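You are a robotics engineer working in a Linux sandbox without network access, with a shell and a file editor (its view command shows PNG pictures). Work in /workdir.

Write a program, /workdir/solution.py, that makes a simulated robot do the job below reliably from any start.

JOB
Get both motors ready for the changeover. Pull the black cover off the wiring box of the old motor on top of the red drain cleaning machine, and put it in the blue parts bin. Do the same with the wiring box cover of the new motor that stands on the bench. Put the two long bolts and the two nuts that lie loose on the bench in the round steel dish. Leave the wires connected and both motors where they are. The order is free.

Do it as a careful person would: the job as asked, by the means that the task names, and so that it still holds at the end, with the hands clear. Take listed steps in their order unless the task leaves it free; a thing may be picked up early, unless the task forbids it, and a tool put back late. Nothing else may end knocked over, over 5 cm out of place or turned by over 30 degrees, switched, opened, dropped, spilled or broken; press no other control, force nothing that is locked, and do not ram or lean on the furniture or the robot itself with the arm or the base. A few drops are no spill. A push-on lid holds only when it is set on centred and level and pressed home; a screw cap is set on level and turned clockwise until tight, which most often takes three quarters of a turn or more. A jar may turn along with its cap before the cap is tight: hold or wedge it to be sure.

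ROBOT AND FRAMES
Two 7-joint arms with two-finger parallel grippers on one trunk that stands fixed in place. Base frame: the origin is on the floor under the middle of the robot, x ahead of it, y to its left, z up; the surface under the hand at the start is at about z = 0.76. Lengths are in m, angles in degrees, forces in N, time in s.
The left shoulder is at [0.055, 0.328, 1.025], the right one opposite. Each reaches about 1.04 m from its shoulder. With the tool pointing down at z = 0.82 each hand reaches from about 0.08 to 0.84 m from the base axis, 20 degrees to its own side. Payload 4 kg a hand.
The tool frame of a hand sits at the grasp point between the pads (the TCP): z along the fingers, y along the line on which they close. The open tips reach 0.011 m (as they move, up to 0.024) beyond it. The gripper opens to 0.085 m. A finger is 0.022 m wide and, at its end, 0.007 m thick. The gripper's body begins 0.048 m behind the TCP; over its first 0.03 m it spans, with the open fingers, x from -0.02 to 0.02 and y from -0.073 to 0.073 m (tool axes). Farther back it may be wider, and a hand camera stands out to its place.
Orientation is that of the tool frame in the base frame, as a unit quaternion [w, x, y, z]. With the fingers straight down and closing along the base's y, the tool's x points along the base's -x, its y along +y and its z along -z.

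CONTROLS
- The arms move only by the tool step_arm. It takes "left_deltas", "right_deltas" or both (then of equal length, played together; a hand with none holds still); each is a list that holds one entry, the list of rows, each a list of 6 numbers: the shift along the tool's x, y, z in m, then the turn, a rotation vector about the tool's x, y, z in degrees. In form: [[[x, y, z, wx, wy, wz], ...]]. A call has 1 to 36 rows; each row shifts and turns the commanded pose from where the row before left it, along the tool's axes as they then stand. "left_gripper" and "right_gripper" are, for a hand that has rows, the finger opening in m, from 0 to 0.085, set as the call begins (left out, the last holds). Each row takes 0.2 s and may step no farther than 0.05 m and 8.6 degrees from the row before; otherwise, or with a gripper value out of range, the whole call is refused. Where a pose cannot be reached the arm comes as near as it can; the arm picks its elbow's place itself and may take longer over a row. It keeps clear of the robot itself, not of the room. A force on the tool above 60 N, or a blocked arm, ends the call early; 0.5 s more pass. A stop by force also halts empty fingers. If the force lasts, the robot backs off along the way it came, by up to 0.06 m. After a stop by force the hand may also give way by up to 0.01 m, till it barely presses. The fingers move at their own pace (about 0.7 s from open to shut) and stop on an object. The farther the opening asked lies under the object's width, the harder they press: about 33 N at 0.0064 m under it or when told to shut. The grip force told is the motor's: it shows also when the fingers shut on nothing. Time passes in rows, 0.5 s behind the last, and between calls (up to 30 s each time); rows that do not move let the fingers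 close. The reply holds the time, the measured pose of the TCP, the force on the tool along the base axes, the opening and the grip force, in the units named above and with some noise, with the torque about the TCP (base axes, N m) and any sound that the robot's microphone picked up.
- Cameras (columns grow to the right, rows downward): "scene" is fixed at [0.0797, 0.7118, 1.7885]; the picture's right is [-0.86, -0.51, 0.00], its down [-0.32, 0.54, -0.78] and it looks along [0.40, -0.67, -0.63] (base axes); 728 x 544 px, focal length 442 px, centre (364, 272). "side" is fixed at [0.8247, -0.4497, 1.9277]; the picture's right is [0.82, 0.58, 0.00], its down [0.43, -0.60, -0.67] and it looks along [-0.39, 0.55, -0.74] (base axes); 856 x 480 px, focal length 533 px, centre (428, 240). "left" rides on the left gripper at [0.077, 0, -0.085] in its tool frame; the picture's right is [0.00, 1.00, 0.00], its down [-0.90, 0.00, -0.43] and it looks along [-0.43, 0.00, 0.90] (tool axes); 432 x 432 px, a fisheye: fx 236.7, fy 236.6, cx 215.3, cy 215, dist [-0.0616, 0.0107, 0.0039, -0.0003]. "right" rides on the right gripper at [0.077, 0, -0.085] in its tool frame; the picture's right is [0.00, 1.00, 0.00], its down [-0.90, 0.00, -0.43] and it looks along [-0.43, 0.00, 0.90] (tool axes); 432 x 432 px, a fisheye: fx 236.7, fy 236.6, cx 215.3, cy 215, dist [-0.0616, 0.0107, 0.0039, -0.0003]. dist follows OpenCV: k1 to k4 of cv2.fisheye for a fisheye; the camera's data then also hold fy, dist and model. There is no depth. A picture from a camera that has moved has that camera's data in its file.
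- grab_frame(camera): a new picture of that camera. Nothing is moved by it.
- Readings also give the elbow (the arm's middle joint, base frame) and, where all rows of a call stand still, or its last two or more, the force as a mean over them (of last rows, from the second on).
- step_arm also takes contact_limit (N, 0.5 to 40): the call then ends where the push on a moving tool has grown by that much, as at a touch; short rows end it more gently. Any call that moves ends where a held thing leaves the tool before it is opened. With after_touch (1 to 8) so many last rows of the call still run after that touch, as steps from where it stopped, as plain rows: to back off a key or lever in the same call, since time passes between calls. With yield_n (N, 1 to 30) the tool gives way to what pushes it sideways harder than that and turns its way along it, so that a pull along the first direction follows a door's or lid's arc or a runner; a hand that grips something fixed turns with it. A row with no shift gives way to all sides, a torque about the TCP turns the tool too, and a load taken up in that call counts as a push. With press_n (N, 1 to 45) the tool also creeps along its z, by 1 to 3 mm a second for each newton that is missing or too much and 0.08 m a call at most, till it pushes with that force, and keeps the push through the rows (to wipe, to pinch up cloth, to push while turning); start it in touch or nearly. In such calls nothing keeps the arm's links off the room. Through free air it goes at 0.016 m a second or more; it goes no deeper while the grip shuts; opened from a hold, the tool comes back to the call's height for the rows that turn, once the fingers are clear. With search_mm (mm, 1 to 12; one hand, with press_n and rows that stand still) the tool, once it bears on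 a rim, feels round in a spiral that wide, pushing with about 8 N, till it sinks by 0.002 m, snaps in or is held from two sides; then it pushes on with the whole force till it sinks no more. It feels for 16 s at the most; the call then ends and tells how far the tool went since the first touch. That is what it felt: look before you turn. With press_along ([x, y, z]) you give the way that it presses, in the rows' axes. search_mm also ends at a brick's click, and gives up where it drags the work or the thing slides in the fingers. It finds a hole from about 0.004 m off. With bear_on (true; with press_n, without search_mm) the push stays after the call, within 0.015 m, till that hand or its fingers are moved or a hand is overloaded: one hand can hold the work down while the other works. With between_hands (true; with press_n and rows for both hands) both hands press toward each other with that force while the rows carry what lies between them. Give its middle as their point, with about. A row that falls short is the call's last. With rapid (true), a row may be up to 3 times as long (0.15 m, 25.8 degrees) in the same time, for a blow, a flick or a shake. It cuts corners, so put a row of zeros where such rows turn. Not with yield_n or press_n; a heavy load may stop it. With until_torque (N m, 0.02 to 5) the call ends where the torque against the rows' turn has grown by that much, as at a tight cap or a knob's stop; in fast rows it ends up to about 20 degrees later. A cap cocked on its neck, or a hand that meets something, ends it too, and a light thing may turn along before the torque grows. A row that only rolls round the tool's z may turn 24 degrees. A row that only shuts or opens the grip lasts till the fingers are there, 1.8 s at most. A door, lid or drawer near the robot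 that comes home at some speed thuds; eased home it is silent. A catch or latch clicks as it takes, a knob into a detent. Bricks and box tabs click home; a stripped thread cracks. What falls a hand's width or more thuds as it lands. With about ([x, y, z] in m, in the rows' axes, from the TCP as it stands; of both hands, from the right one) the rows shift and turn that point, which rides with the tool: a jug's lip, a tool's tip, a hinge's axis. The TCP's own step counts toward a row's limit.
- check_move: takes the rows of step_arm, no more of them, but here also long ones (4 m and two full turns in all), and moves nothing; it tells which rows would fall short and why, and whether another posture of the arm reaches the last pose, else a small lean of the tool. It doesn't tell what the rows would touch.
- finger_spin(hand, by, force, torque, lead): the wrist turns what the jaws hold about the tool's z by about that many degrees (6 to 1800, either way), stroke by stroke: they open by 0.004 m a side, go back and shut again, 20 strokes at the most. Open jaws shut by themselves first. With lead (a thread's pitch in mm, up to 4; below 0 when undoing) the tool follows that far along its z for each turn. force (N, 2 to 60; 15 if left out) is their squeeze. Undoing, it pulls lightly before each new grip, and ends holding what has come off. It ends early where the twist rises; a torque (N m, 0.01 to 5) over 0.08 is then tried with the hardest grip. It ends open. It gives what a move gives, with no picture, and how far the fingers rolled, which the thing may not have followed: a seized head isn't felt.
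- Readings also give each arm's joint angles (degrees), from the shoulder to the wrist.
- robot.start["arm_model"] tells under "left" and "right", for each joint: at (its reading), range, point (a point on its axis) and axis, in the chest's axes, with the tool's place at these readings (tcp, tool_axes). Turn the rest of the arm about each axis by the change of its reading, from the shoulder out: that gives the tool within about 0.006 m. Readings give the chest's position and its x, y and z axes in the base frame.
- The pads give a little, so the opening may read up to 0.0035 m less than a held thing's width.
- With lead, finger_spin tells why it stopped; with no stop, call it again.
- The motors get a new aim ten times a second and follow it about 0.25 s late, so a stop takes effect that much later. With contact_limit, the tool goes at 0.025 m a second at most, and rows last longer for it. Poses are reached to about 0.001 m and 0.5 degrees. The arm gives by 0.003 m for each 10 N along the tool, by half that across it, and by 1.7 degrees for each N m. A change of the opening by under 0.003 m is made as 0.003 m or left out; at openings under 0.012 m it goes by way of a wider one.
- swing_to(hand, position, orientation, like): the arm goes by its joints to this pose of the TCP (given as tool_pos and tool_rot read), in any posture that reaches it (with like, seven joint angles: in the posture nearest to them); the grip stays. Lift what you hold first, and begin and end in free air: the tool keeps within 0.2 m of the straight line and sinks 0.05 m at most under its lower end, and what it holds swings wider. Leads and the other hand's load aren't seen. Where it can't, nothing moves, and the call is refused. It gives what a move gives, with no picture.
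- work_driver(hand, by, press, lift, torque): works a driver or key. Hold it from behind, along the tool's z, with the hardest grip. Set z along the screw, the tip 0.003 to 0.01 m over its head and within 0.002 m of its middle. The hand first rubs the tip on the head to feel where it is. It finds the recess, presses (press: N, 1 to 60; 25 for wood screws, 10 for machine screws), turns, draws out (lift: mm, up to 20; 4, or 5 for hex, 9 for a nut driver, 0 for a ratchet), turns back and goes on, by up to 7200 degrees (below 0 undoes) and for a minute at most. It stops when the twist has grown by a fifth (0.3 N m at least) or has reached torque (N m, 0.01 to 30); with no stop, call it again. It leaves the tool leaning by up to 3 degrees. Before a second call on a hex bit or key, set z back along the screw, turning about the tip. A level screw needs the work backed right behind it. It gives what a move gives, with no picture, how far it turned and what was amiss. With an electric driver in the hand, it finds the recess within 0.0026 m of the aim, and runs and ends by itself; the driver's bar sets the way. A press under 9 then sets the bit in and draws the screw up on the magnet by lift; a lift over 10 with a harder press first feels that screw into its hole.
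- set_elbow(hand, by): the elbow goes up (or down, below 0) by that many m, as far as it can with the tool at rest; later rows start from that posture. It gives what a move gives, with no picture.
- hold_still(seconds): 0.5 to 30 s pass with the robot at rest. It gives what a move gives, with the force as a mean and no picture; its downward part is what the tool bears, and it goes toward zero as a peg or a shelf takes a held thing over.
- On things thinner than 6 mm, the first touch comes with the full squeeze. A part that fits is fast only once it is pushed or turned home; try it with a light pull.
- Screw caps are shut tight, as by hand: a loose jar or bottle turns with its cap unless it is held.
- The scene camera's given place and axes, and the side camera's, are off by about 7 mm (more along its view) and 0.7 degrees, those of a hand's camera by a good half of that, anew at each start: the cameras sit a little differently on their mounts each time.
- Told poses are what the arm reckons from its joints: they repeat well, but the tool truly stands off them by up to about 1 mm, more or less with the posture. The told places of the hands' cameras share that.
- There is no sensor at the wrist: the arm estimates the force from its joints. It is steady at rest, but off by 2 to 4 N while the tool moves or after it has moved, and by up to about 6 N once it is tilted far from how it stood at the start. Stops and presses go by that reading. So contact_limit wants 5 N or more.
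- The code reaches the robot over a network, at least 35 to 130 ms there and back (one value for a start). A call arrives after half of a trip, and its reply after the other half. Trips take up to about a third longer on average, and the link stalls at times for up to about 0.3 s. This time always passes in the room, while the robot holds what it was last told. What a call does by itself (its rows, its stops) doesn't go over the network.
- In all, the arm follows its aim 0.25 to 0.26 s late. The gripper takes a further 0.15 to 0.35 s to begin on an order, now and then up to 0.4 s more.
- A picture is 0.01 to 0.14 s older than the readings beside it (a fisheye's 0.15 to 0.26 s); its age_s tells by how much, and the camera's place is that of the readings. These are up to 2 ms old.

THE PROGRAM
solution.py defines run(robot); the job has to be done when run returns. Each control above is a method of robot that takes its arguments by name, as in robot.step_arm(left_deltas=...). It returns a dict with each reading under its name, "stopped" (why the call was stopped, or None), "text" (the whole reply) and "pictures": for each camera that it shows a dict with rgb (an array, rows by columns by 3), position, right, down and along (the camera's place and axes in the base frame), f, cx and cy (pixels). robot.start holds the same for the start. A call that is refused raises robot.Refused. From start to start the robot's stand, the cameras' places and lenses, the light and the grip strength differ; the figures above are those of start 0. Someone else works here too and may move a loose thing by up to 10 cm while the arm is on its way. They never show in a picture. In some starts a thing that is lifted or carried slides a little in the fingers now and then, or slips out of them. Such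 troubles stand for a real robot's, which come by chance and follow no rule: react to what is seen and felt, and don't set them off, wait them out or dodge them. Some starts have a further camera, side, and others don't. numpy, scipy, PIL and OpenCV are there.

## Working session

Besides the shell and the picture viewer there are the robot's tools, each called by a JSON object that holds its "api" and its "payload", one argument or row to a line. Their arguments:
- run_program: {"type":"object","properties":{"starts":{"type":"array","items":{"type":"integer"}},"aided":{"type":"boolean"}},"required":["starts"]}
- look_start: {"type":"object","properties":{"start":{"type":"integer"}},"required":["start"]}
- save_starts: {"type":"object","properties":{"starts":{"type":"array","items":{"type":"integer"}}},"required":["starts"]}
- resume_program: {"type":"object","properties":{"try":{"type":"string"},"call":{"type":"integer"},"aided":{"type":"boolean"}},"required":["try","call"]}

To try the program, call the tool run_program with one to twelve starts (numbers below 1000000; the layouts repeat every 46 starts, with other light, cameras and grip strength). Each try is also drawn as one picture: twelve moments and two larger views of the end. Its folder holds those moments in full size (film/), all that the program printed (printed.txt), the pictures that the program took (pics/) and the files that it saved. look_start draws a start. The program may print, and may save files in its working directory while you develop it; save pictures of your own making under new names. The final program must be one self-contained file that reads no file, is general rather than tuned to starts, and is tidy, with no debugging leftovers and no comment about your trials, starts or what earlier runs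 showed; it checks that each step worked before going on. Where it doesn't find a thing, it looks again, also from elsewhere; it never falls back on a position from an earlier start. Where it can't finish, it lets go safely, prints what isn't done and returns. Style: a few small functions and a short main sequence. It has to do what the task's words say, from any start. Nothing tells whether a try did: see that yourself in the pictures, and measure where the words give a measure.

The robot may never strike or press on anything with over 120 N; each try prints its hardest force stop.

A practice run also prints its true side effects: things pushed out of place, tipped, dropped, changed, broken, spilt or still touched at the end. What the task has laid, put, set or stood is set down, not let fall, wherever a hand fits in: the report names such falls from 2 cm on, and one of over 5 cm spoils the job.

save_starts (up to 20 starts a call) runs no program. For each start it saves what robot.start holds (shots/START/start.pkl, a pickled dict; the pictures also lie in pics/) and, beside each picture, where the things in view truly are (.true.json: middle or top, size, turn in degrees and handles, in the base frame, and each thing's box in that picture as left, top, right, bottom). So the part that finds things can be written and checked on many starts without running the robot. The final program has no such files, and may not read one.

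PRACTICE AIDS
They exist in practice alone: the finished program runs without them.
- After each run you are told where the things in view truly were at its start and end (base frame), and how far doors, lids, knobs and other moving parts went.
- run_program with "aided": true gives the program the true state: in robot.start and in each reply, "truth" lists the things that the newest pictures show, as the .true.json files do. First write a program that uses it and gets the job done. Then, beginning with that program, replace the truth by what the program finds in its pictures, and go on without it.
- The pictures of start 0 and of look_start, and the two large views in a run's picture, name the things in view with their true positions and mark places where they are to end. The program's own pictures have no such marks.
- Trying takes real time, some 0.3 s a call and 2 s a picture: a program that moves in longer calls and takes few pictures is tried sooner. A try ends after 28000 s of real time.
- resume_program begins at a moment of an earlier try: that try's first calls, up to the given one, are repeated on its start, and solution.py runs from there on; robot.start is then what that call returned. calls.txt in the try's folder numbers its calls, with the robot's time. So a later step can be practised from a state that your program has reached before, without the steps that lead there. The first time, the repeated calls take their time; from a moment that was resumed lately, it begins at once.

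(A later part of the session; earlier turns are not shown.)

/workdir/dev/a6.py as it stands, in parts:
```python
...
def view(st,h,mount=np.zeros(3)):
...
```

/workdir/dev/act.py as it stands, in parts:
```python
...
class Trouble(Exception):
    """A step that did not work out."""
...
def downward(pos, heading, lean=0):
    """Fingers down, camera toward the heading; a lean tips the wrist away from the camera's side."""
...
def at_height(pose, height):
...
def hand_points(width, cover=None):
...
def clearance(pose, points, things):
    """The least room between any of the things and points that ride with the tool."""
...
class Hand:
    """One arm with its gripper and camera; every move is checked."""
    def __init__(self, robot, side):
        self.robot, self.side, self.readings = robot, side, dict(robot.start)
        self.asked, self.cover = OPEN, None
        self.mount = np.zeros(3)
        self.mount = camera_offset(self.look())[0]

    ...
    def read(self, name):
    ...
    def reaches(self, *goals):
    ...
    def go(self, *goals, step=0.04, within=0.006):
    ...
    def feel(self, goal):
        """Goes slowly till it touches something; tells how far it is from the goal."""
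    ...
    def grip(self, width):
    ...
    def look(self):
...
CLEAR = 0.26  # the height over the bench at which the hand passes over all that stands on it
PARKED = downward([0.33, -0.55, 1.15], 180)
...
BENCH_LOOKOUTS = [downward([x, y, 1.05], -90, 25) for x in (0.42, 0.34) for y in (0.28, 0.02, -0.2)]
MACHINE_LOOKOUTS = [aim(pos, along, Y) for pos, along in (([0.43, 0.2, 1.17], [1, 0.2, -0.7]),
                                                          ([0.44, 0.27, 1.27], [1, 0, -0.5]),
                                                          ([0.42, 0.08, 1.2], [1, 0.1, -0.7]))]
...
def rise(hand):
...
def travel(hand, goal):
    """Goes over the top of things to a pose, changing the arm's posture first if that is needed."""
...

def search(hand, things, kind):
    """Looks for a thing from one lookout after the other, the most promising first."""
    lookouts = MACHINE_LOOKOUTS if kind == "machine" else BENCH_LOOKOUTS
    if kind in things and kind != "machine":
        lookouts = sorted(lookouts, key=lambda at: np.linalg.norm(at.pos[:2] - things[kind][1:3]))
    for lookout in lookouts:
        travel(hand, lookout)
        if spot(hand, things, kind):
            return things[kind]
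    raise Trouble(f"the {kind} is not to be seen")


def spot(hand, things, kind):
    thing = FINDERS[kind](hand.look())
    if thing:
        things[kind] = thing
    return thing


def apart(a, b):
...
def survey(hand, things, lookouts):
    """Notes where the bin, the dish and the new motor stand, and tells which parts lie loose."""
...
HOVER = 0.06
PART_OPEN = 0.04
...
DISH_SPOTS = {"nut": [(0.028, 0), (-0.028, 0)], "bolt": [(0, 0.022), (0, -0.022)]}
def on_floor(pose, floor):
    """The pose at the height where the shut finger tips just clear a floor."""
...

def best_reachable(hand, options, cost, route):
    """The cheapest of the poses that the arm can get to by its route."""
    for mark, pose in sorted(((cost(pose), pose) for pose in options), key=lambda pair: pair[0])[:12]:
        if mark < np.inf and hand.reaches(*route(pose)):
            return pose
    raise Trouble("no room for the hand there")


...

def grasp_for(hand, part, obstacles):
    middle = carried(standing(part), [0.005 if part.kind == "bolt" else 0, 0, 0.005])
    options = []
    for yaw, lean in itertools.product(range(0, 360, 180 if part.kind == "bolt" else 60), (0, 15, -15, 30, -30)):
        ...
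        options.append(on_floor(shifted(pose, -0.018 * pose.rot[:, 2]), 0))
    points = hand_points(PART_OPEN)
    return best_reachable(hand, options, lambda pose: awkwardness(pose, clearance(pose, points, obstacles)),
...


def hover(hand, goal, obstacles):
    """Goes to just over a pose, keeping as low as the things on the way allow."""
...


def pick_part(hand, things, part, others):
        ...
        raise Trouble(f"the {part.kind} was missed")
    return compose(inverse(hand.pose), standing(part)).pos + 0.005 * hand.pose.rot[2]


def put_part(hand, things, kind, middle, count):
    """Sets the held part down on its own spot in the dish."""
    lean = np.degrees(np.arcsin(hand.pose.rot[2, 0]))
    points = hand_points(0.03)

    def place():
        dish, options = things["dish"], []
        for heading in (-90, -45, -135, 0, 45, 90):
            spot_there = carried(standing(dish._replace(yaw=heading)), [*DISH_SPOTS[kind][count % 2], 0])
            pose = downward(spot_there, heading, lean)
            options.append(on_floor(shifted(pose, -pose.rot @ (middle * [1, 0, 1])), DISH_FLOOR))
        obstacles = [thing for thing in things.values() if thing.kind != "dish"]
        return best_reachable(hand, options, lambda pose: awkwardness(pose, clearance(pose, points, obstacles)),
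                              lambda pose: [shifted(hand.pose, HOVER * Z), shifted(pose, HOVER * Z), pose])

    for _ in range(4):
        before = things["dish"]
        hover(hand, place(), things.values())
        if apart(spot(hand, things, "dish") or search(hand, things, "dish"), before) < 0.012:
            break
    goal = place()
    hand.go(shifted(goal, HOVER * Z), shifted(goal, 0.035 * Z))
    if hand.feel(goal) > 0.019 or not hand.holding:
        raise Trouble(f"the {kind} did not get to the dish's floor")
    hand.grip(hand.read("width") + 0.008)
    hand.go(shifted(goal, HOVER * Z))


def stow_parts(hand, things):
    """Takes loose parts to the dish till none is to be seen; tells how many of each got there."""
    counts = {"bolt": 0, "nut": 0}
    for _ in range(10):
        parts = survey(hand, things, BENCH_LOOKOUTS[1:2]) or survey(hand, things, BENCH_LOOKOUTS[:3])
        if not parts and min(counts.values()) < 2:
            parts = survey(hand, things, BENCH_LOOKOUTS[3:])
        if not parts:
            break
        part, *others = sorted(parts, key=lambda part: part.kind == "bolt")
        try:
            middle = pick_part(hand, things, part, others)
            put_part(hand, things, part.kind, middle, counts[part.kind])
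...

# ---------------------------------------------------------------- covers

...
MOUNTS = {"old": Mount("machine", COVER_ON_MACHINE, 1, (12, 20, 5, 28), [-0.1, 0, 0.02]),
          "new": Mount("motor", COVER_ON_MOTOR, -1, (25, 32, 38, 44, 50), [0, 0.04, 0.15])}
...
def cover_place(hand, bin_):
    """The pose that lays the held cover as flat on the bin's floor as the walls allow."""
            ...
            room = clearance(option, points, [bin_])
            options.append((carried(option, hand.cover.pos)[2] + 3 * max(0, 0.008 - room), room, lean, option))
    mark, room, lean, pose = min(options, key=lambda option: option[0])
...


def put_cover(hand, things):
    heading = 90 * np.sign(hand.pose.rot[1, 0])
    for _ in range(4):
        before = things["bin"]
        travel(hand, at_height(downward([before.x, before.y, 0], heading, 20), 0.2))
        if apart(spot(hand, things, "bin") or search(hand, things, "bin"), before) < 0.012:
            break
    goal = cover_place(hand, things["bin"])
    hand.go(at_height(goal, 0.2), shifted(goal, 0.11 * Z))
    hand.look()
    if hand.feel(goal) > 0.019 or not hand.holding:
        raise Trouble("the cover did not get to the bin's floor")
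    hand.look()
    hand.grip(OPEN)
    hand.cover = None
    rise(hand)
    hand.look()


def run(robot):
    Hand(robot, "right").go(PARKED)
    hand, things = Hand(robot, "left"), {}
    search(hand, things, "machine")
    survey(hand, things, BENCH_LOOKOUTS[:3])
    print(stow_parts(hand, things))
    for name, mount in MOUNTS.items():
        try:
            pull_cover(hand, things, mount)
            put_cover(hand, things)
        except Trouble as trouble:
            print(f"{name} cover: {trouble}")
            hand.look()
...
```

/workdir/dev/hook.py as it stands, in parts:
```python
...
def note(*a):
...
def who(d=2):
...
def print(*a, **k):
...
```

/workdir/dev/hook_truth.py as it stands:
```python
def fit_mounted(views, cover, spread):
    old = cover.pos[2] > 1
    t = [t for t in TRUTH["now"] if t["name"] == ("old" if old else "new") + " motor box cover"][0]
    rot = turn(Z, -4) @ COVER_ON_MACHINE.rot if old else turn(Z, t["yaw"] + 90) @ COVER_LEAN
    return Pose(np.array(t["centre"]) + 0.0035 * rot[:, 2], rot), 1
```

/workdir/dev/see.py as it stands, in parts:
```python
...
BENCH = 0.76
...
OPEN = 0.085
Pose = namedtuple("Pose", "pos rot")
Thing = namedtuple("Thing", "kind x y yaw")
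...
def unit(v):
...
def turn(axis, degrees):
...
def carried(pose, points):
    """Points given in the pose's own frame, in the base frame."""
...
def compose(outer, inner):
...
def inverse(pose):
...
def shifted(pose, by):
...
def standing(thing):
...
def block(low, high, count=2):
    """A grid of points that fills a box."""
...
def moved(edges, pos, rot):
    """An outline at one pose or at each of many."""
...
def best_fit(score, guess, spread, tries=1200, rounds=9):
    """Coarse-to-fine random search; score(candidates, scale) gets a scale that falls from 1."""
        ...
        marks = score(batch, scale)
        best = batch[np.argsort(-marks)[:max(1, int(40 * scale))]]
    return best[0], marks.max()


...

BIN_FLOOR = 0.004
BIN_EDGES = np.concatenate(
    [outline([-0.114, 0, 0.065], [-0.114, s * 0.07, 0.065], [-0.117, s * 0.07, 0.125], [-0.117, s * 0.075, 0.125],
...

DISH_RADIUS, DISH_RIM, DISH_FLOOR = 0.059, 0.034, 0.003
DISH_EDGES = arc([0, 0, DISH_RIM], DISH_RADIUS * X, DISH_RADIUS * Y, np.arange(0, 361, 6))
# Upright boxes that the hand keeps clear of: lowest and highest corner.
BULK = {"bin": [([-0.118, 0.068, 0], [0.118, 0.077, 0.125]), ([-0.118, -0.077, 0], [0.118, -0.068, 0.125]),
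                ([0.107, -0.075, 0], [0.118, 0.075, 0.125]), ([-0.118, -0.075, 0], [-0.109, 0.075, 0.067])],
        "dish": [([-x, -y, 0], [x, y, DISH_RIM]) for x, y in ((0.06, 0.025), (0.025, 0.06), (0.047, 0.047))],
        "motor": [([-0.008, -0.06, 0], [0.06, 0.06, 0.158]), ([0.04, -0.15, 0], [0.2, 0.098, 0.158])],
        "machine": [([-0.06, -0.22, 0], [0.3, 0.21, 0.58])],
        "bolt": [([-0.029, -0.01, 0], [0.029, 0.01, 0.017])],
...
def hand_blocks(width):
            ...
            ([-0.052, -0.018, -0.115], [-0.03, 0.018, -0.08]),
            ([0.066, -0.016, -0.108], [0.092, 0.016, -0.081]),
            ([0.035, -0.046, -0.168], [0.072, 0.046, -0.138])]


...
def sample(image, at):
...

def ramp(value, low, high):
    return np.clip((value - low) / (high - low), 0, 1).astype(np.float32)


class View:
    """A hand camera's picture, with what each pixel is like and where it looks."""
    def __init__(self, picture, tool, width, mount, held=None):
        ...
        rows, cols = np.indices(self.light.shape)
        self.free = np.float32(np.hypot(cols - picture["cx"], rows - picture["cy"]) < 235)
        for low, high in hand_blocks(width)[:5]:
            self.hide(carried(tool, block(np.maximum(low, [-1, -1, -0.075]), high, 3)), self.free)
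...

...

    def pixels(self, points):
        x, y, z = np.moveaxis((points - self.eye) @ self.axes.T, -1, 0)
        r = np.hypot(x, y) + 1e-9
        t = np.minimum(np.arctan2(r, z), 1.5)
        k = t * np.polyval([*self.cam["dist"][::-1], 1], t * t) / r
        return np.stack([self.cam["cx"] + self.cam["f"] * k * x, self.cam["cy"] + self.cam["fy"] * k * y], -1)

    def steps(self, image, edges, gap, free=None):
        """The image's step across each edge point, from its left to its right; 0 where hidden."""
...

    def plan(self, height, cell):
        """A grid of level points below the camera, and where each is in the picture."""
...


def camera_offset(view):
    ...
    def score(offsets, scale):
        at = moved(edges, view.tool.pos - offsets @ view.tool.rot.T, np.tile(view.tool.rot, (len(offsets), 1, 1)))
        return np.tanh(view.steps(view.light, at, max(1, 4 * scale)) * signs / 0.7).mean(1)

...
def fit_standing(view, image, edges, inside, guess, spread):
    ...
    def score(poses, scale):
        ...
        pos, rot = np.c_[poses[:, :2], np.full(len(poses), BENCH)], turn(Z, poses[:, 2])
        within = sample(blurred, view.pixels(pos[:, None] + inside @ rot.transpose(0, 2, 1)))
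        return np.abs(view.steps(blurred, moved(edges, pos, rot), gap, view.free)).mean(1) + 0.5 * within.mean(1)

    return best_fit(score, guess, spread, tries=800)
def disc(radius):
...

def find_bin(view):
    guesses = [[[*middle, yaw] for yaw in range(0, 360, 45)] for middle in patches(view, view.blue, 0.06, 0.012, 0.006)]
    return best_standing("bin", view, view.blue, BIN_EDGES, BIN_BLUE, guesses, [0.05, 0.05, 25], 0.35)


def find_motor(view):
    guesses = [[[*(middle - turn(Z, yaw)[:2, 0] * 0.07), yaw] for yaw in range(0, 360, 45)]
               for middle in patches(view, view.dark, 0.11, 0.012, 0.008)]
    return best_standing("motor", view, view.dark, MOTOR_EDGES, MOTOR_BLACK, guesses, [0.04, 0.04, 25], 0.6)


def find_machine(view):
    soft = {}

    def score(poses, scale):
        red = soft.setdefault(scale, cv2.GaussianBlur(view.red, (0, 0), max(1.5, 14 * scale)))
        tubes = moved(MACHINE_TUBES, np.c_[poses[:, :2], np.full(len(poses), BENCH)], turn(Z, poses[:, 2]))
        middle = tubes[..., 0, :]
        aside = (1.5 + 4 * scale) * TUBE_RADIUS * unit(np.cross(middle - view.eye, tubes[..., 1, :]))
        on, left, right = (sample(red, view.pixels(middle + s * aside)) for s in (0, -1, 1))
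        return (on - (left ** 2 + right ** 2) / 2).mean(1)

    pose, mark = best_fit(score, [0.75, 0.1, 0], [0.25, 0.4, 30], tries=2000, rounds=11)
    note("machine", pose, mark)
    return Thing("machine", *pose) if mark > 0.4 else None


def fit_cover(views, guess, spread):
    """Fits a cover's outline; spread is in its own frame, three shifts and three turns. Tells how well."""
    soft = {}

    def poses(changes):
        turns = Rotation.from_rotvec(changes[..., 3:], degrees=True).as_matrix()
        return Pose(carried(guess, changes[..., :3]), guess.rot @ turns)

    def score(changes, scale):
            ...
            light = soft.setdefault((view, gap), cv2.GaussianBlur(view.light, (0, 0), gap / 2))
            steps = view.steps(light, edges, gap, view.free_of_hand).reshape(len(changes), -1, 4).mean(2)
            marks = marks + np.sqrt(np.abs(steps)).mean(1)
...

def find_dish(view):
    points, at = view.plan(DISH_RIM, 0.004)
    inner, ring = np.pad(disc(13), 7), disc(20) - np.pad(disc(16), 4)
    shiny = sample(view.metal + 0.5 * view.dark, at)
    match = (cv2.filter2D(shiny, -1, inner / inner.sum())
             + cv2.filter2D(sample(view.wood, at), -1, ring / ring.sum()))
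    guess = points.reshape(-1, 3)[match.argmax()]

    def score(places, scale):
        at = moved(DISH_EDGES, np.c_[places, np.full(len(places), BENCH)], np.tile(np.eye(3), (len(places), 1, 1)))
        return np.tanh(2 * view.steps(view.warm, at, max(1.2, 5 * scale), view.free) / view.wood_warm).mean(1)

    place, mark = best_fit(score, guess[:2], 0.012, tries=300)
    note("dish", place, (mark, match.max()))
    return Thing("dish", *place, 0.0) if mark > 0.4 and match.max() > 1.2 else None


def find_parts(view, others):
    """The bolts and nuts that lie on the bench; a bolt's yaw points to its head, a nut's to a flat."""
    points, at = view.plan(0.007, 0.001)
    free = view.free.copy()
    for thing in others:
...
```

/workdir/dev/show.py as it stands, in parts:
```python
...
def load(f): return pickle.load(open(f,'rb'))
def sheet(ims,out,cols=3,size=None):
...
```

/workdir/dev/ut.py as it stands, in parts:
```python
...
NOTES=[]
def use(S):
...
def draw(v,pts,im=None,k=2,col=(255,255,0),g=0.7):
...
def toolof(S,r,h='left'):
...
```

View /workdir/v/a.png

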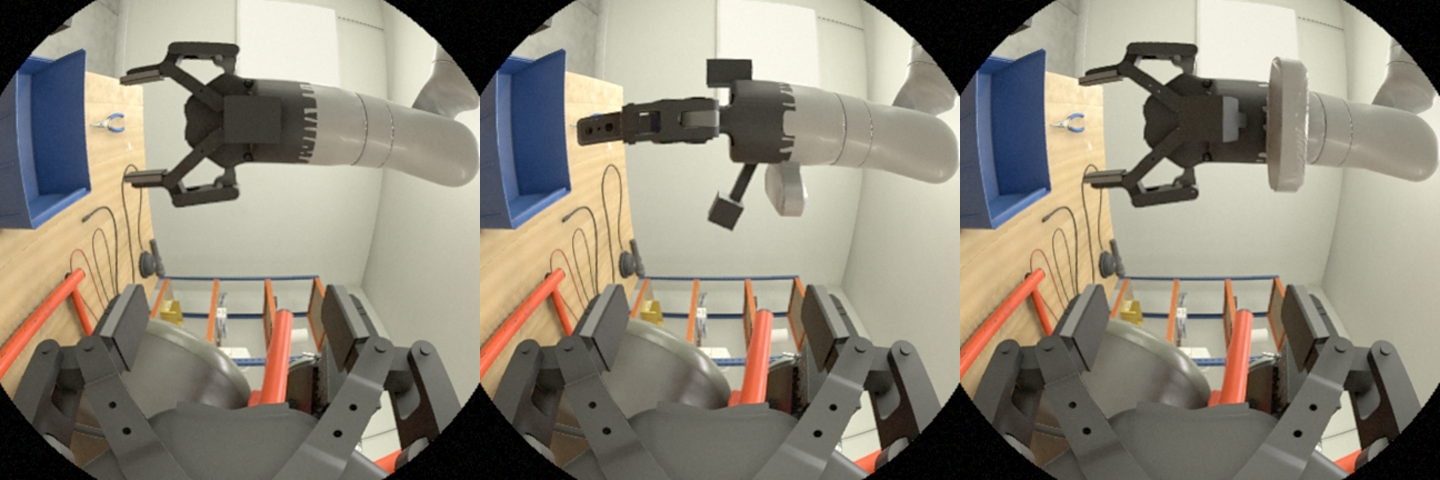

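```bash
cd /workdir; python3 - <<'EOF'
s=open('dev/see.py').read()
s=s.replace("0.059, 0.034, 0.003","0.059, 0.034, 0.011")
s=s.replace('''            ([0.066, -0.016, -0.108], [0.092, 0.016, -0.081]),
''','''            ([0.035, -0.008, -0.12], [0.068, 0.008, -0.1]),
            ([0.066, -0.016, -0.108], [0.092, 0.016, -0.081]),
''')
a=s.index('    def steps(self'); b=s.index('    def plan(')
s=s[:a]+'''    def sides(self, edges, gap):
        """The pixels to the left and to the right of each edge point."""
        at = self.pixels(edges[..., 0, :])
        across = gap * unit(self.pixels(edges[..., 0, :] + 1e-3 * edges[..., 1, :]) - at)[..., ::-1] * [-1, 1]
        return at - across, at + across

    def steps(self, image, edges, gap, free=None):
        """The image's step across each edge point, from its left to its right, and whether that can be seen."""
        left, right = self.sides(edges, gap)
        free = self.free if free is None else free
        return sample(image, right) - sample(image, left), sample(free, left) * sample(free, right)

'''+s[b:]
s=s.replace('''def ramp(''','''def seen_mean(values, seen):
    """The mean of what can be seen, marked down where that is little."""
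    return (values * seen).sum(-1) / (0.85 * seen.sum(-1) + 0.15 * seen.shape[-1])


def ramp(''')
s=s.replace("max(1, 4 * scale)) * signs","max(1, 4 * scale))[0] * signs")
s=s.replace('''        within = sample(blurred, view.pixels(pos[:, None] + inside @ rot.transpose(0, 2, 1)))
        return np.abs(view.steps(blurred, moved(edges, pos, rot), gap, view.free)).mean(1) + 0.5 * within.mean(1)
''','''        at = view.pixels(pos[:, None] + inside @ rot.transpose(0, 2, 1))
        step, seen = view.steps(blurred, moved(edges, pos, rot), gap)
        return seen_mean(np.abs(step), seen) + 0.5 * seen_mean(sample(blurred, at), sample(view.free, at))
''')
a=s.index('def find_dish'); b=s.index('def find_parts')
s=s[:a]+'''def find_dish(view):
    points, at = view.plan(DISH_RIM, 0.004)
    free = sample(view.free, at)

    def share(image, kernel):
        total, seen = (cv2.filter2D(values, -1, kernel / kernel.sum()) for values in (sample(image, at), free))
        return total / (0.85 * seen + 0.15)

    match = share(view.metal + 0.5 * view.dark, disc(13)) * share(view.wood, disc(20) - np.pad(disc(16), 4))

    def score(places, scale):
        edges = moved(DISH_EDGES, np.c_[places, np.full(len(places), BENCH)], np.tile(np.eye(3), (len(places), 1, 1)))
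        step, seen = view.steps(view.warm, edges, max(1.2, 5 * scale))
        return seen_mean(np.tanh(2 * step / view.wood_warm), seen)

    place, mark = best_fit(score, points.reshape(-1, 3)[match.argmax(), :2], 0.015, tries=300)
    note("dish", place, (round(float(mark), 2), round(float(match.max()), 2)))
    return Thing("dish", *place, 0.0) if mark > 0.35 and match.max() > 0.35 else None


'''+s[b:]
s=s.replace("steps = view.steps(light, edges, gap, view.free_of_hand).reshape","steps = np.multiply(*view.steps(light, edges, gap, view.free_of_hand)).reshape")
s=s.replace('''        "machine": [([-0.06, -0.22, 0], [0.3, 0.21, 0.58])],''','''        "machine": [([-0.055, -0.22, 0], [0.3, 0.21, 0.58]), ([-0.09, -0.32, 0], [0, -0.1, 0.4])],''')
open('dev/see.py','w').write(s)

s=open('dev/act.py').read()
a=s.index('def search(hand'); b=s.index('def spot(')
s=s[:a]+'''def search(hand, things, kind):
    """Looks for a thing from one lookout after the other, the most promising first."""
    lookouts = MACHINE_LOOKOUTS if kind == "machine" else BENCH_LOOKOUTS
    if kind in things and kind != "machine":
        lookouts = sorted(lookouts, key=lambda at: np.linalg.norm(carried(at, 0.1 * X)[:2] - things[kind][1:3]))
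    for lookout in lookouts:
        travel(hand, lookout)
        if spot(hand, things, kind):
            return things[kind]
    raise Trouble(f"the {kind} is not to be seen")


'''+s[b:]
a=s.index('def best_reachable'); b=s.index('def grasp_for')
s=s[:a]+'''def best_reachable(hand, options, points, obstacles, wanted_room):
    """Of the poses in reach, the best for room, uprightness and ease of the wrist."""
    def cost(pose):
        cramped = max(0, wanted_room - clearance(pose, points, obstacles))
        return 150 * cramped + 4 * np.hypot(*pose.rot[:2, 2]) - pose.rot[0, 0] / 2 + pose.rot[1, 0] / 4

    for pose in sorted(options, key=cost)[:12]:
        if hand.reaches(at_height(pose, hand.pose.pos[2] - BENCH), shifted(pose, HOVER * Z), pose):
            return pose
    raise Trouble("that place is out of reach")


'''+s[b:]
a=s.index('    points = hand_points(PART_OPEN)'); b=s.index('def hover')
s=s[:a]+'''    return best_reachable(hand, options, hand_points(PART_OPEN), obstacles, 0.025)


'''+s[b:]
a=s.index('def put_part'); b=s.index('# ---------------------------------------------------------------- covers')
s=s[:a]+'''def put_part(hand, things, kind, middle, count):
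    """Sets the held part down on its own spot in the dish."""
    lean = np.degrees(np.arcsin(hand.pose.rot[2, 0]))
    for _ in range(4):
        dish = things["dish"]
        options = [on_floor(downward([dish.x, dish.y, 0], heading, lean), DISH_FLOOR) for heading in range(-135, 91, 45)]
        over = best_reachable(hand, options, hand_points(0.03), [t for t in things.values() if t != dish], 0.05)
        level = np.column_stack([unit(np.cross(over.rot[:, 1], -Z)), over.rot[:, 1]])
        hover(hand, shifted(over, level @ [-0.025, 0]), things.values())
        if apart(spot(hand, things, "dish") or search(hand, things, "dish"), dish) < 0.012:
            break
    place = [*things["dish"][1:3], 0] + level @ DISH_SPOTS[kind][count % 2]
    goal = on_floor(Pose(place - over.rot @ (middle * [1, 0, 1]), over.rot), DISH_FLOOR - 0.009)
    hand.go(shifted(goal, 0.05 * Z), step=0.02)
    if not 0.003 < hand.feel(goal) < 0.029 or not hand.holding:
        raise Trouble("the dish's floor was not felt")
    hand.grip(hand.read("width") + 0.008)
    hand.go(shifted(goal, HOVER * Z))


def tried(name, step, *arguments):
    """Runs a step and tells whether it worked."""
    try:
        step(*arguments)
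    except Trouble as trouble:
        print(f"{name}: {trouble}")
        return False
    return True


def let_go(hand):
    """Ends with the hand open and raised; what it still holds is first set down."""
    if hand.holding:
        travel(hand, at_height(downward(hand.pose.pos, np.degrees(np.arctan2(*hand.pose.rot[1::-1, 0]))), CLEAR))
        hand.feel(at_height(hand.pose, 0))
        hand.grip(min(OPEN, hand.read("width") + 0.008))
    hand.cover = None
    rise(hand)
    hand.grip(OPEN)


def deliver(hand, name, put, *arguments):
    """Keeps at putting the held thing in its place for as long as it is held."""
    done = any(hand.holding and tried(name, put, hand, *arguments) for _ in range(4))
    tried(name, let_go, hand)
    return done


def stow_parts(hand, things):
    """Takes loose parts to the dish till none is to be seen; tells how many of each got there."""
    counts = {"bolt": 0, "nut": 0}
    for _ in range(10):
        parts = survey(hand, things, BENCH_LOOKOUTS[1:2]) or survey(hand, things, BENCH_LOOKOUTS[:3])
        if not parts and min(counts.values()) < 2:
            parts = survey(hand, things, BENCH_LOOKOUTS[3:])
        if not parts:
            break
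        part, *others = sorted(parts, key=lambda part: part.kind == "bolt")
        tried(part.kind, pick_part, hand, things, part, others)
        counts[part.kind] += deliver(hand, part.kind, put_part, things, part.kind, hand.middle, counts[part.kind])
    return counts


'''+s[b:]
s=s.replace("    return compose(inverse(hand.pose), standing(part)).pos + 0.005 * hand.pose.rot[2]","    hand.middle = compose(inverse(hand.pose), standing(part)).pos + 0.005 * hand.pose.rot[2]")
s=s.replace("self.asked, self.cover = OPEN, None","self.asked, self.cover, self.middle = OPEN, None, np.zeros(3)")
s=s.replace("3 * max(0, 0.008 - room)","5 * max(0, 0.007 - room)")
a=s.index('def put_cover')
s=s[:a]+'''def put_cover(hand, things):
    heading = 90 * np.sign(hand.pose.rot[1, 0])
    for _ in range(4):
        before = things["bin"]
        travel(hand, at_height(downward([before.x, before.y, 0], heading, 20), 0.2))
        if apart(spot(hand, things, "bin") or search(hand, things, "bin"), before) < 0.012:
            break
    goal = cover_place(hand, things["bin"])
    hand.go(at_height(goal, 0.2), shifted(goal, 0.11 * Z))
    find_bin(hand.look())
    if hand.feel(goal) > 0.019 or not hand.holding:
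        raise Trouble("the cover did not get to the bin's floor")
    hand.grip(OPEN)
    hand.cover = None
    rise(hand)
    hand.look()


def run(robot):
    Hand(robot, "right").go(PARKED)
    hand, things = Hand(robot, "left"), {}
    search(hand, things, "machine")
    survey(hand, things, BENCH_LOOKOUTS[:3])
    print(stow_parts(hand, things))
    for name, mount in MOUNTS.items():
        if not tried(name, pull_cover, hand, things, mount):
            hand.look()
        if not deliver(hand, name, put_cover, things):
            survey(hand, things, BENCH_LOOKOUTS[:3])
    survey(hand, things, BENCH_LOOKOUTS[:3])
'''
open('dev/act.py','w').write(s)
EOF
cat >> dev/ut.py <<'EOF'
def lview(S,f):
    P=load(f); r=P['readings']; side='left'
    v=S.View(P,toolof(S,r),r['left_width'],P['mount'],P['held'] and S.Pose(*P['held'])); v.who=P['who']; v.truth=r.get('truth') or []; v.file=f
    return v
def tr(v,name): return [t for t in v.truth if t['name']==name and 'centre' in t]
EOF
cat > dev/b5.py <<'EOF'
from ut import *
import see as S; use(S)
for f in sorted(glob.glob('runs/010*/p*.pkl'))[2:]:
    v=lview(S,f); out=f[-8:-4]+' '+v.who[:22].ljust(22)
    for k,n in (('dish','steel parts dish'),('bin','bolt bin')):
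        NOTES.clear(); r=getattr(S,'find_'+k)(v); t=tr(v,n); p=NOTES[0][1]
        out+=f" {k} {'Y' if r else '-'} {None if p is None or not t else (1000*(p[:2]-t[0]['centre'][:2])).round()} {np.round(NOTES[0][2],2)}".ljust(46)
    print(out)
EOF
python3 dev/b5.py
```

```text
p003 spot<search            dish Y [509. 820.] [0.51 0.56]                bin Y [-3.  2.] 0.7400000095367432           
p004 survey                 dish Y [ 4. -4.] [0.71 0.98]                  bin Y [-0. -2.] 0.7599999904632568           
p005 survey                 dish Y [ 2. -3.] [0.63 0.98]                  bin - None 0                                 
p006 survey                 dish Y [ 2. -5.] [0.58 0.73]                  bin - None 0                                 
p007 survey<stow_parts      dish Y [ 2. -3.] [0.65 0.99]                  bin - None 0                                 
p008 pick_part<stow_parts   dish - [136. 278.] [0.19 0.31]                bin - None 0                                 
p009 spot<put_part<stow_par dish Y [2. 1.] [0.64 0.72]                    bin - None 0                                 
p010 survey<stow_parts      dish Y [ 3. -3.] [0.63 0.99]                  bin - None 0                                 
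p011 pick_part<stow_parts   dish - [  82. -162.] [0.12 0.44]              bin - None 0                                 
p012 spot<put_part<stow_par dish Y [2. 1.] [0.64 0.7 ]                    bin - None 0                                 
p013 spot<search<put_part<s dish - [ 385. -595.] [0.31 0.63]              bin - None 0                                 
p014 spot<search<put_part<s dish - [ 392. -598.] [0.33 0.54]              bin - None 0                                 
p015 spot<search<put_part<s dish Y [ 2. -2.] [0.61 0.99]                  bin - None 0                                 
p016 survey<stow_parts      dish Y [ 2. -3.] [0.65 0.99]                  bin - None 0                                 
p017 pick_part<stow_parts   dish Y [2. 2.] [0.57 0.78]                    bin - None 0                                 
p018 survey<stow_parts      dish Y [ 2. -3.] [0.64 0.99]                  bin - None 0                                 
p019 pick_part<stow_parts   dish Y [1. 2.] [0.61 0.84]                    bin - None 0                                 
p020 spot<put_part<stow_par dish Y [2. 0.] [0.61 0.76]                    bin - None 0                                 
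p021 survey<stow_parts      dish Y [ 2. -3.] [0.65 0.98]                  bin - None 0                                 
p022 pick_part<stow_parts   dish - [ 85. 272.] [0.39 0.31]                bin - None 0                                 
p023 spot<put_part<stow_par dish Y [2. 2.] [0.7 0.9]                      bin - None 0                                 
p024 survey<stow_parts      dish Y [ 3. -2.] [0.64 0.97]                  bin - None 0                                 
p025 survey<stow_parts      dish Y [ 4. -4.] [0.72 0.94]                  bin Y [-1. -1.] 0.75                         
p026 survey<stow_parts      dish Y [ 3. -2.] [0.65 0.98]                  bin - None 0                                 
p027 survey<stow_parts      dish - [ 392. -598.] [0.3  0.52]              bin - None 0                                 
p028 survey<stow_parts      dish Y [ 3. -3.] [0.74 0.96]                  bin Y [-1.  1.] 0.7900000214576721           
p029 survey<stow_parts      dish Y [ 1. -1.] [0.63 0.96]                  bin - None 0                                 
p030 survey<stow_parts      dish - [ 389. -596.] [0.31 0.63]              bin - None 0                                 
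p031 spot<search<pull_cover dish Y [510. 821.] [0.53 0.57]                bin Y [-2.  3.] 0.75                         
p032 pull_cover             dish Y [763. 668.] [0.81 0.51]                bin Y None 0.699999988079071                 
p033 pull_cover             dish Y [709. 352.] [0.57 0.68]                bin Y None 0.5699999928474426                
p034 spot<put_cover         dish - [-156.  671.] [0.14 0.34]              bin Y [-2.  1.] 0.6899999976158142           
p035 put_cover              dish - [-149.  538.] [0.17 0.34]              bin Y [148. -24.] 0.5400000214576721         
p036 put_cover              dish - [106. 344.] [0.22 0.19]                bin - None 0                                 
p037 put_cover              dish - [521. 224.] [0.11 0.49]                bin Y [-35. -49.] 0.6899999976158142         
p038 spot<search<pull_cover dish Y [ 1. -5.] [0.54 0.82]                  bin - None 0                                 
p039 pull_cover             dish - [ -33. -209.] [0.11 0.13]              bin - None 0                                 
p040 pull_cover             dish - [ -26. -206.] [0.18 0.08]              bin - None 0                                 
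p041 spot<put_cover         dish Y [3. 0.] [0.67 0.89]                    bin Y [-2.  1.] 0.699999988079071            
p042 put_cover              dish Y [ 3. -1.] [0.67 0.76]                  bin Y [62.  1.] 0.5600000023841858           
p043 put_cover              dish - [-136.  101.] [0.24 0.25]              bin Y [  6. -45.] 0.49000000953674316        
p044 put_cover              dish Y [ 3. -1.] [0.68 0.97]                  bin Y [-2.  0.] 0.6600000262260437           
p045 survey                 dish Y [ 3. -5.] [0.71 0.96]                  bin Y [-1. -1.] 0.75                         
p046 survey                 dish Y [ 2. -2.] [0.65 0.98]                  bin - None 0                                 
p047 survey                 dish Y [ 1. -4.] [0.6  0.74]                  bin - None 0                                 
```

```bash
cd /workdir; python3 - <<'EOF'
s=open('dev/see.py').read()
a=s.index('BIN_FLOOR = 0.004'); b=s.index('DISH_RADIUS,')
s=s[:a]+'BIN_FLOOR = 0.004\n'+s[b:]
s=s.replace('''BULK = {"bin": [([-0.118, 0.068, 0], [0.118, 0.077, 0.125]), ([-0.118, -0.077, 0], [0.118, -0.068, 0.125]),
                ([0.107, -0.075, 0], [0.118, 0.075, 0.125]), ([-0.118, -0.075, 0], [-0.109, 0.075, 0.067])],''',
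'''BULK = {"bin": [([-0.117, 0.068, 0], [0.117, 0.075, 0.125]), ([-0.117, -0.075, 0], [0.117, -0.068, 0.125]),
                ([0.107, -0.075, 0], [0.117, 0.075, 0.125]), ([-0.115, -0.075, 0], [-0.109, 0.075, 0.066])],''')
a=s.index('def find_bin'); b=s.index('def find_motor')
s=s[:a]+'''def find_bin(view):
    """Fits the bin's walls and floor so that sight lines to blue meet them and those to bare wood pass by."""
    count, labels, stats, _ = cv2.connectedComponentsWithStats(
        cv2.morphologyEx(np.uint8(view.blue * (view.sight[..., 2] < -0.3) > 0.5), cv2.MORPH_OPEN, disc(2)))
    if count < 2 or stats[1:, cv2.CC_STAT_AREA].max() < 1500:
        return None
    blue, wood = labels == 1 + stats[1:, cv2.CC_STAT_AREA].argmax(), view.wood > 0.9
    if not wood.any():
        return None
    rng, picked = np.random.default_rng(0), []
    for own, other in ((blue, (view.blue < 0.2) & (view.free > 0)), (wood, blue)):
        weight = (own / (3 + ndimage.distance_transform_edt(~other)) ** 2).ravel()
        picked.append(rng.choice(own.size, 250, p=weight / weight.sum()))
    lines = view.sight.reshape(-1, 3)[np.concatenate(picked)]
    boxes = np.array(BULK["bin"] + [([-0.113, -0.072, 0], [0.113, 0.072, BIN_FLOOR])])

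    def score(poses, scale):
        rot = turn(Z, poses[:, 2])
        eye = ((view.eye - np.c_[poses[:, :2], np.full(len(poses), BENCH)])[:, None] @ rot).astype(np.float32)
        per_metre = 1 / (lines @ rot + 1e-9).astype(np.float32)
        met = False
        for low, high in boxes.astype(np.float32):
            a, b = (low - eye) * per_metre, (high - eye) * per_metre
            near, far = np.minimum(a, b).T, np.maximum(a, b).T
            met = met | (np.maximum.reduce(near, initial=0) < np.minimum.reduce(far)).T
        return (met == (np.arange(len(lines)) < 250)).mean(1)

    guess = view.eye + lines[:250].mean(0) * (BENCH + 0.06 - view.eye[2]) / lines[:250, 2].mean()
    pose, mark = best_fit(score, [*guess[:2], 0], [0.12, 0.12, 80], tries=600, rounds=11)
    note("bin", pose, mark)
    return Thing("bin", *pose) if mark > 0.88 else None


'''+s[b:]
s=s.replace('''        self.free = np.float32(np.hypot(cols - picture["cx"], rows - picture["cy"]) < 235)
''','''        u, v = (cols - picture["cx"]) / picture["f"], (rows - picture["cy"]) / picture["fy"]
        off_axis = np.interp(np.hypot(u, v), self.bent(np.linspace(0, 1.5, 100)), np.linspace(0, 1.5, 100))
        self.sight = unit(np.dstack([u, v, np.hypot(u, v) / np.tan(off_axis + 1e-9) + 1e-9])) @ self.axes
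        self.free = np.float32(np.hypot(u, v) < 1)
''')
s=s.replace('''    def pixels(self, points):''','''    def bent(self, angle):
        return angle * np.polyval([*self.cam["dist"][::-1], 1], angle ** 2)

    def pixels(self, points):''')
s=s.replace('''        t = np.minimum(np.arctan2(r, z), 1.5)
        k = t * np.polyval([*self.cam["dist"][::-1], 1], t * t) / r
''','''        k = self.bent(np.minimum(np.arctan2(r, z), 1.5)) / r
''')
s=s.replace("if mark > 0.35 and match.max() > 0.35 else None","if mark > 0.42 and match.max() > 0.5 else None")
open('dev/see.py','w').write(s)
EOF
cat > dev/b5.py <<'EOF'
from ut import *
import see as S; use(S)
for f in sorted(glob.glob('runs/010*/p*.pkl'))[2:]:
    v=lview(S,f); NOTES.clear(); t0=time.time(); r=S.find_bin(v)
    if NOTES: print(f[-8:-4],v.who[:22].ljust(22),'Y' if r else '-',((NOTES[0][1]-[0.37,0.2,0])*[1000,1000,1]).round(1),NOTES[0][2],round(time.time()-t0,1))
EOF
python3 dev/b5.py
```

```text
p003 spot<search            Y [-0.1 -0.7  1.6] 1.0 1.3
p004 survey                 Y [ 0.8 -1.7  1.7] 0.942 1.3
p009 spot<put_part<stow_par Y [-1.1  7.9  1.6] 1.0 1.2
p012 spot<put_part<stow_par Y [2.1 7.9 1.3] 1.0 1.3
p022 pick_part<stow_parts   Y [-2.4  7.8 -1.7] 1.0 1.3
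p023 spot<put_part<stow_par Y [-4.6  9.6 -0.6] 1.0 1.2
p025 survey<stow_parts      Y [ 0.1 -0.3  1.1] 0.948 1.2
p028 survey<stow_parts      Y [-0.6 -1.6  0.4] 0.994 1.2
p031 spot<search<pull_cover Y [0.  0.1 1.3] 1.0 1.2
p034 spot<put_cover         Y [-1.8  1.9  0.8] 0.958 1.2
p035 put_cover              Y [-3.1 -0.9 -0. ] 0.934 1.2
p036 put_cover              Y [-167.4  -11.2    5.8] 0.998 1.2
p037 put_cover              Y [-2.5  1.9  0.6] 0.974 1.2
p041 spot<put_cover         Y [-2.  -0.4  1.1] 0.976 1.3
p042 put_cover              Y [-25.   -0.1   0.9] 0.912 1.2
p043 put_cover              - [46.4 -2.1 82.7] 0.846 1.3
p044 put_cover              Y [-4.9 -1.1  0.4] 0.978 1.2
p045 survey                 Y [-4.8 -1.  -0.5] 0.974 1.2
```

```bash
cd /workdir; cat > dev/b6.py <<'EOF'
from ut import *
import see as S; use(S)
ims=[]
for n in (4,35,42):
    v=lview(S,f'runs/010_start0/p{n:03d}.pkl')
    pts=[]
    for lo,hi in S.BULK['bin']:
        b=S.block(lo,hi,14); k=((np.isclose(b,lo)|np.isclose(b,hi)).sum(1)>=2); pts.append(b[k])
    pts=S.carried(S.standing(S.Thing('',0.37,0.2,0)),np.concatenate(pts))
    ims.append(draw(v,pts,k=1.25)); 
    ims.append(cv2.resize(np.uint8(np.dstack([v.wood>0.9,v.free*0.25,v.blue])*255),(540,540)))
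sheet(ims[::2]+ims[1::2],'v/a.png',3)
EOF
python3 dev/b6.py
```

```text
(no output)
```

View /workdir/v/a.png

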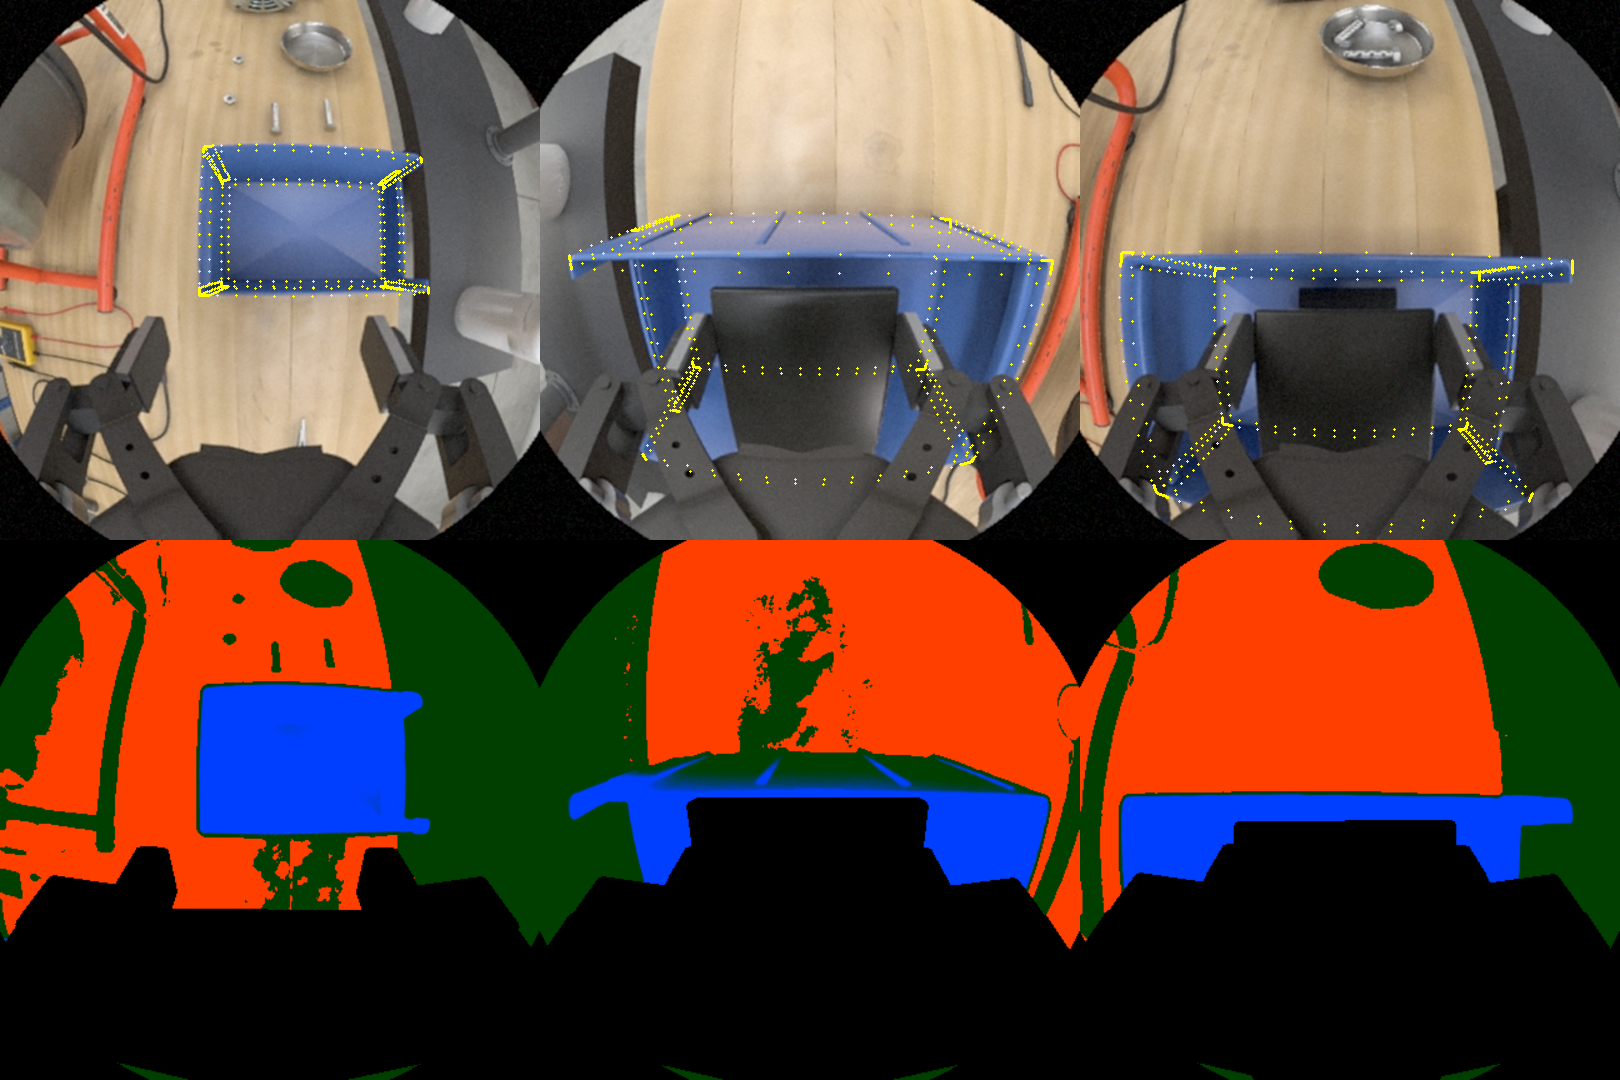

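```bash
cd /workdir; python3 - <<'EOF'
s=open('dev/see.py').read()
s=s.replace('''BULK = {"bin": [([-0.117, 0.068, 0], [0.117, 0.075, 0.125]), ([-0.117, -0.075, 0], [0.117, -0.068, 0.125]),
                ([0.107, -0.075, 0], [0.117, 0.075, 0.125]), ([-0.115, -0.075, 0], [-0.109, 0.075, 0.066])],''',
'''BULK = {"bin": [([-0.118, 0.068, 0], [0.117, 0.076, 0.125]), ([-0.118, -0.076, 0], [0.117, -0.068, 0.125]),
                ([0.107, -0.075, 0], [0.117, 0.075, 0.125]), ([-0.114, -0.075, 0], [-0.108, 0.075, 0.066])],''')
s=s.replace("(own / (3 + ndimage.distance_transform_edt(~other)) ** 2).ravel()","(own / (5 + ndimage.distance_transform_edt(~other)) ** 1.5).ravel()")
s=s.replace("tries=600, rounds=11","tries=500, rounds=11")
s=s.replace('''        best = batch[np.argsort(-marks)[:max(1, int(40 * scale))]]
    return best[0], marks.max()''','''        best = batch[np.argsort(-marks)[:max(6, int(40 * scale))]]
    return best[0], marks.max()''')
open('dev/see.py','w').write(s)
EOF
python3 dev/b5.py; cat dev/see.py dev/act.py dev/hook.py dev/hook_truth.py > solution.py; python3 -c "import solution"; rm -f log.txt
```

```text
p003 spot<search            Y [-0.8  2.1 -0.9] 1.0 1.1
p004 survey                 Y [ 0.7 -0.5  0.8] 0.98 1.0
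p009 spot<put_part<stow_par Y [2.2 8.  0. ] 1.0 1.0
p012 spot<put_part<stow_par Y [ 3.8  6.3 -1. ] 1.0 1.0
p022 pick_part<stow_parts   Y [-3.7  6.9  0. ] 1.0 1.0
p023 spot<put_part<stow_par Y [-104.6   15.8   -6.4] 1.0 1.0
p025 survey<stow_parts      Y [-0.9 -0.2  1.2] 0.97 1.0
p028 survey<stow_parts      Y [-0.9 -1.2  0.8] 0.996 1.0
p031 spot<search<pull_cover Y [-0.3  1.3  0.3] 1.0 1.0
p034 spot<put_cover         Y [-2.3  0.7  0.6] 0.962 1.0
p035 put_cover              Y [-2.8 -1.7 -0. ] 0.964 1.0
p036 put_cover              Y [-167.7  -14.1    6.6] 1.0 1.0
p037 put_cover              Y [-6.9  2.7  0. ] 0.98 1.0
p041 spot<put_cover         Y [-1.6  0.3  0.7] 0.972 1.0
p042 put_cover              Y [-1.9  0.8  0.6] 0.964 1.0
p043 put_cover              Y [43.2 -3.3 79.3] 0.912 1.0
p044 put_cover              Y [-3.2  0.2  0.5] 0.994 1.0
p045 survey                 Y [-2.3 -0.5 -0.7] 0.978 1.0
```

```bash
cd /workdir; python3 - <<'EOF'
s=open('dev/see.py').read()
s=s.replace('''    return Thing("bin", *pose) if mark > 0.88 else None''','''    rim = view.pixels(carried(standing(Thing("bin", *pose)), block([-0.11, -0.07, 0.125], [0.11, 0.07, 0.125])))
    return Thing("bin", *pose) if mark > 0.9 and sample(view.free, rim).mean() > 0.4 else None''')
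open('dev/see.py','w').write(s)
EOF
python3 dev/b5.py | cut -c1-60; cat dev/see.py dev/act.py dev/hook.py dev/hook_truth.py > solution.py; python3 -c "import solution"; rm -f log.txt
```

```text
p003 spot<search            Y [-0.8  2.1 -0.9] 1.0 1.1
p004 survey                 Y [ 0.7 -0.5  0.8] 0.98 1.0
p009 spot<put_part<stow_par - [2.2 8.  0. ] 1.0 1.0
p012 spot<put_part<stow_par - [ 3.8  6.3 -1. ] 1.0 1.0
p022 pick_part<stow_parts   - [-3.7  6.9  0. ] 1.0 1.0
p023 spot<put_part<stow_par - [-104.6   15.8   -6.4] 1.0 1.0
p025 survey<stow_parts      Y [-0.9 -0.2  1.2] 0.97 1.0
p028 survey<stow_parts      Y [-0.9 -1.2  0.8] 0.996 1.0
p031 spot<search<pull_cover Y [-0.3  1.3  0.3] 1.0 1.1
p034 spot<put_cover         Y [-2.3  0.7  0.6] 0.962 1.1
p035 put_cover              Y [-2.8 -1.7 -0. ] 0.964 1.1
p036 put_cover              - [-167.7  -14.1    6.6] 1.0 1.1
p037 put_cover              Y [-6.9  2.7  0. ] 0.98 1.1
p041 spot<put_cover         Y [-1.6  0.3  0.7] 0.972 1.1
p042 put_cover              Y [-1.9  0.8  0.6] 0.964 1.1
p043 put_cover              - [43.2 -3.3 79.3] 0.912 1.0
p044 put_cover              Y [-3.2  0.2  0.5] 0.994 1.0
p045 survey                 Y [-2.3 -0.5 -0.7] 0.978 1.0
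```

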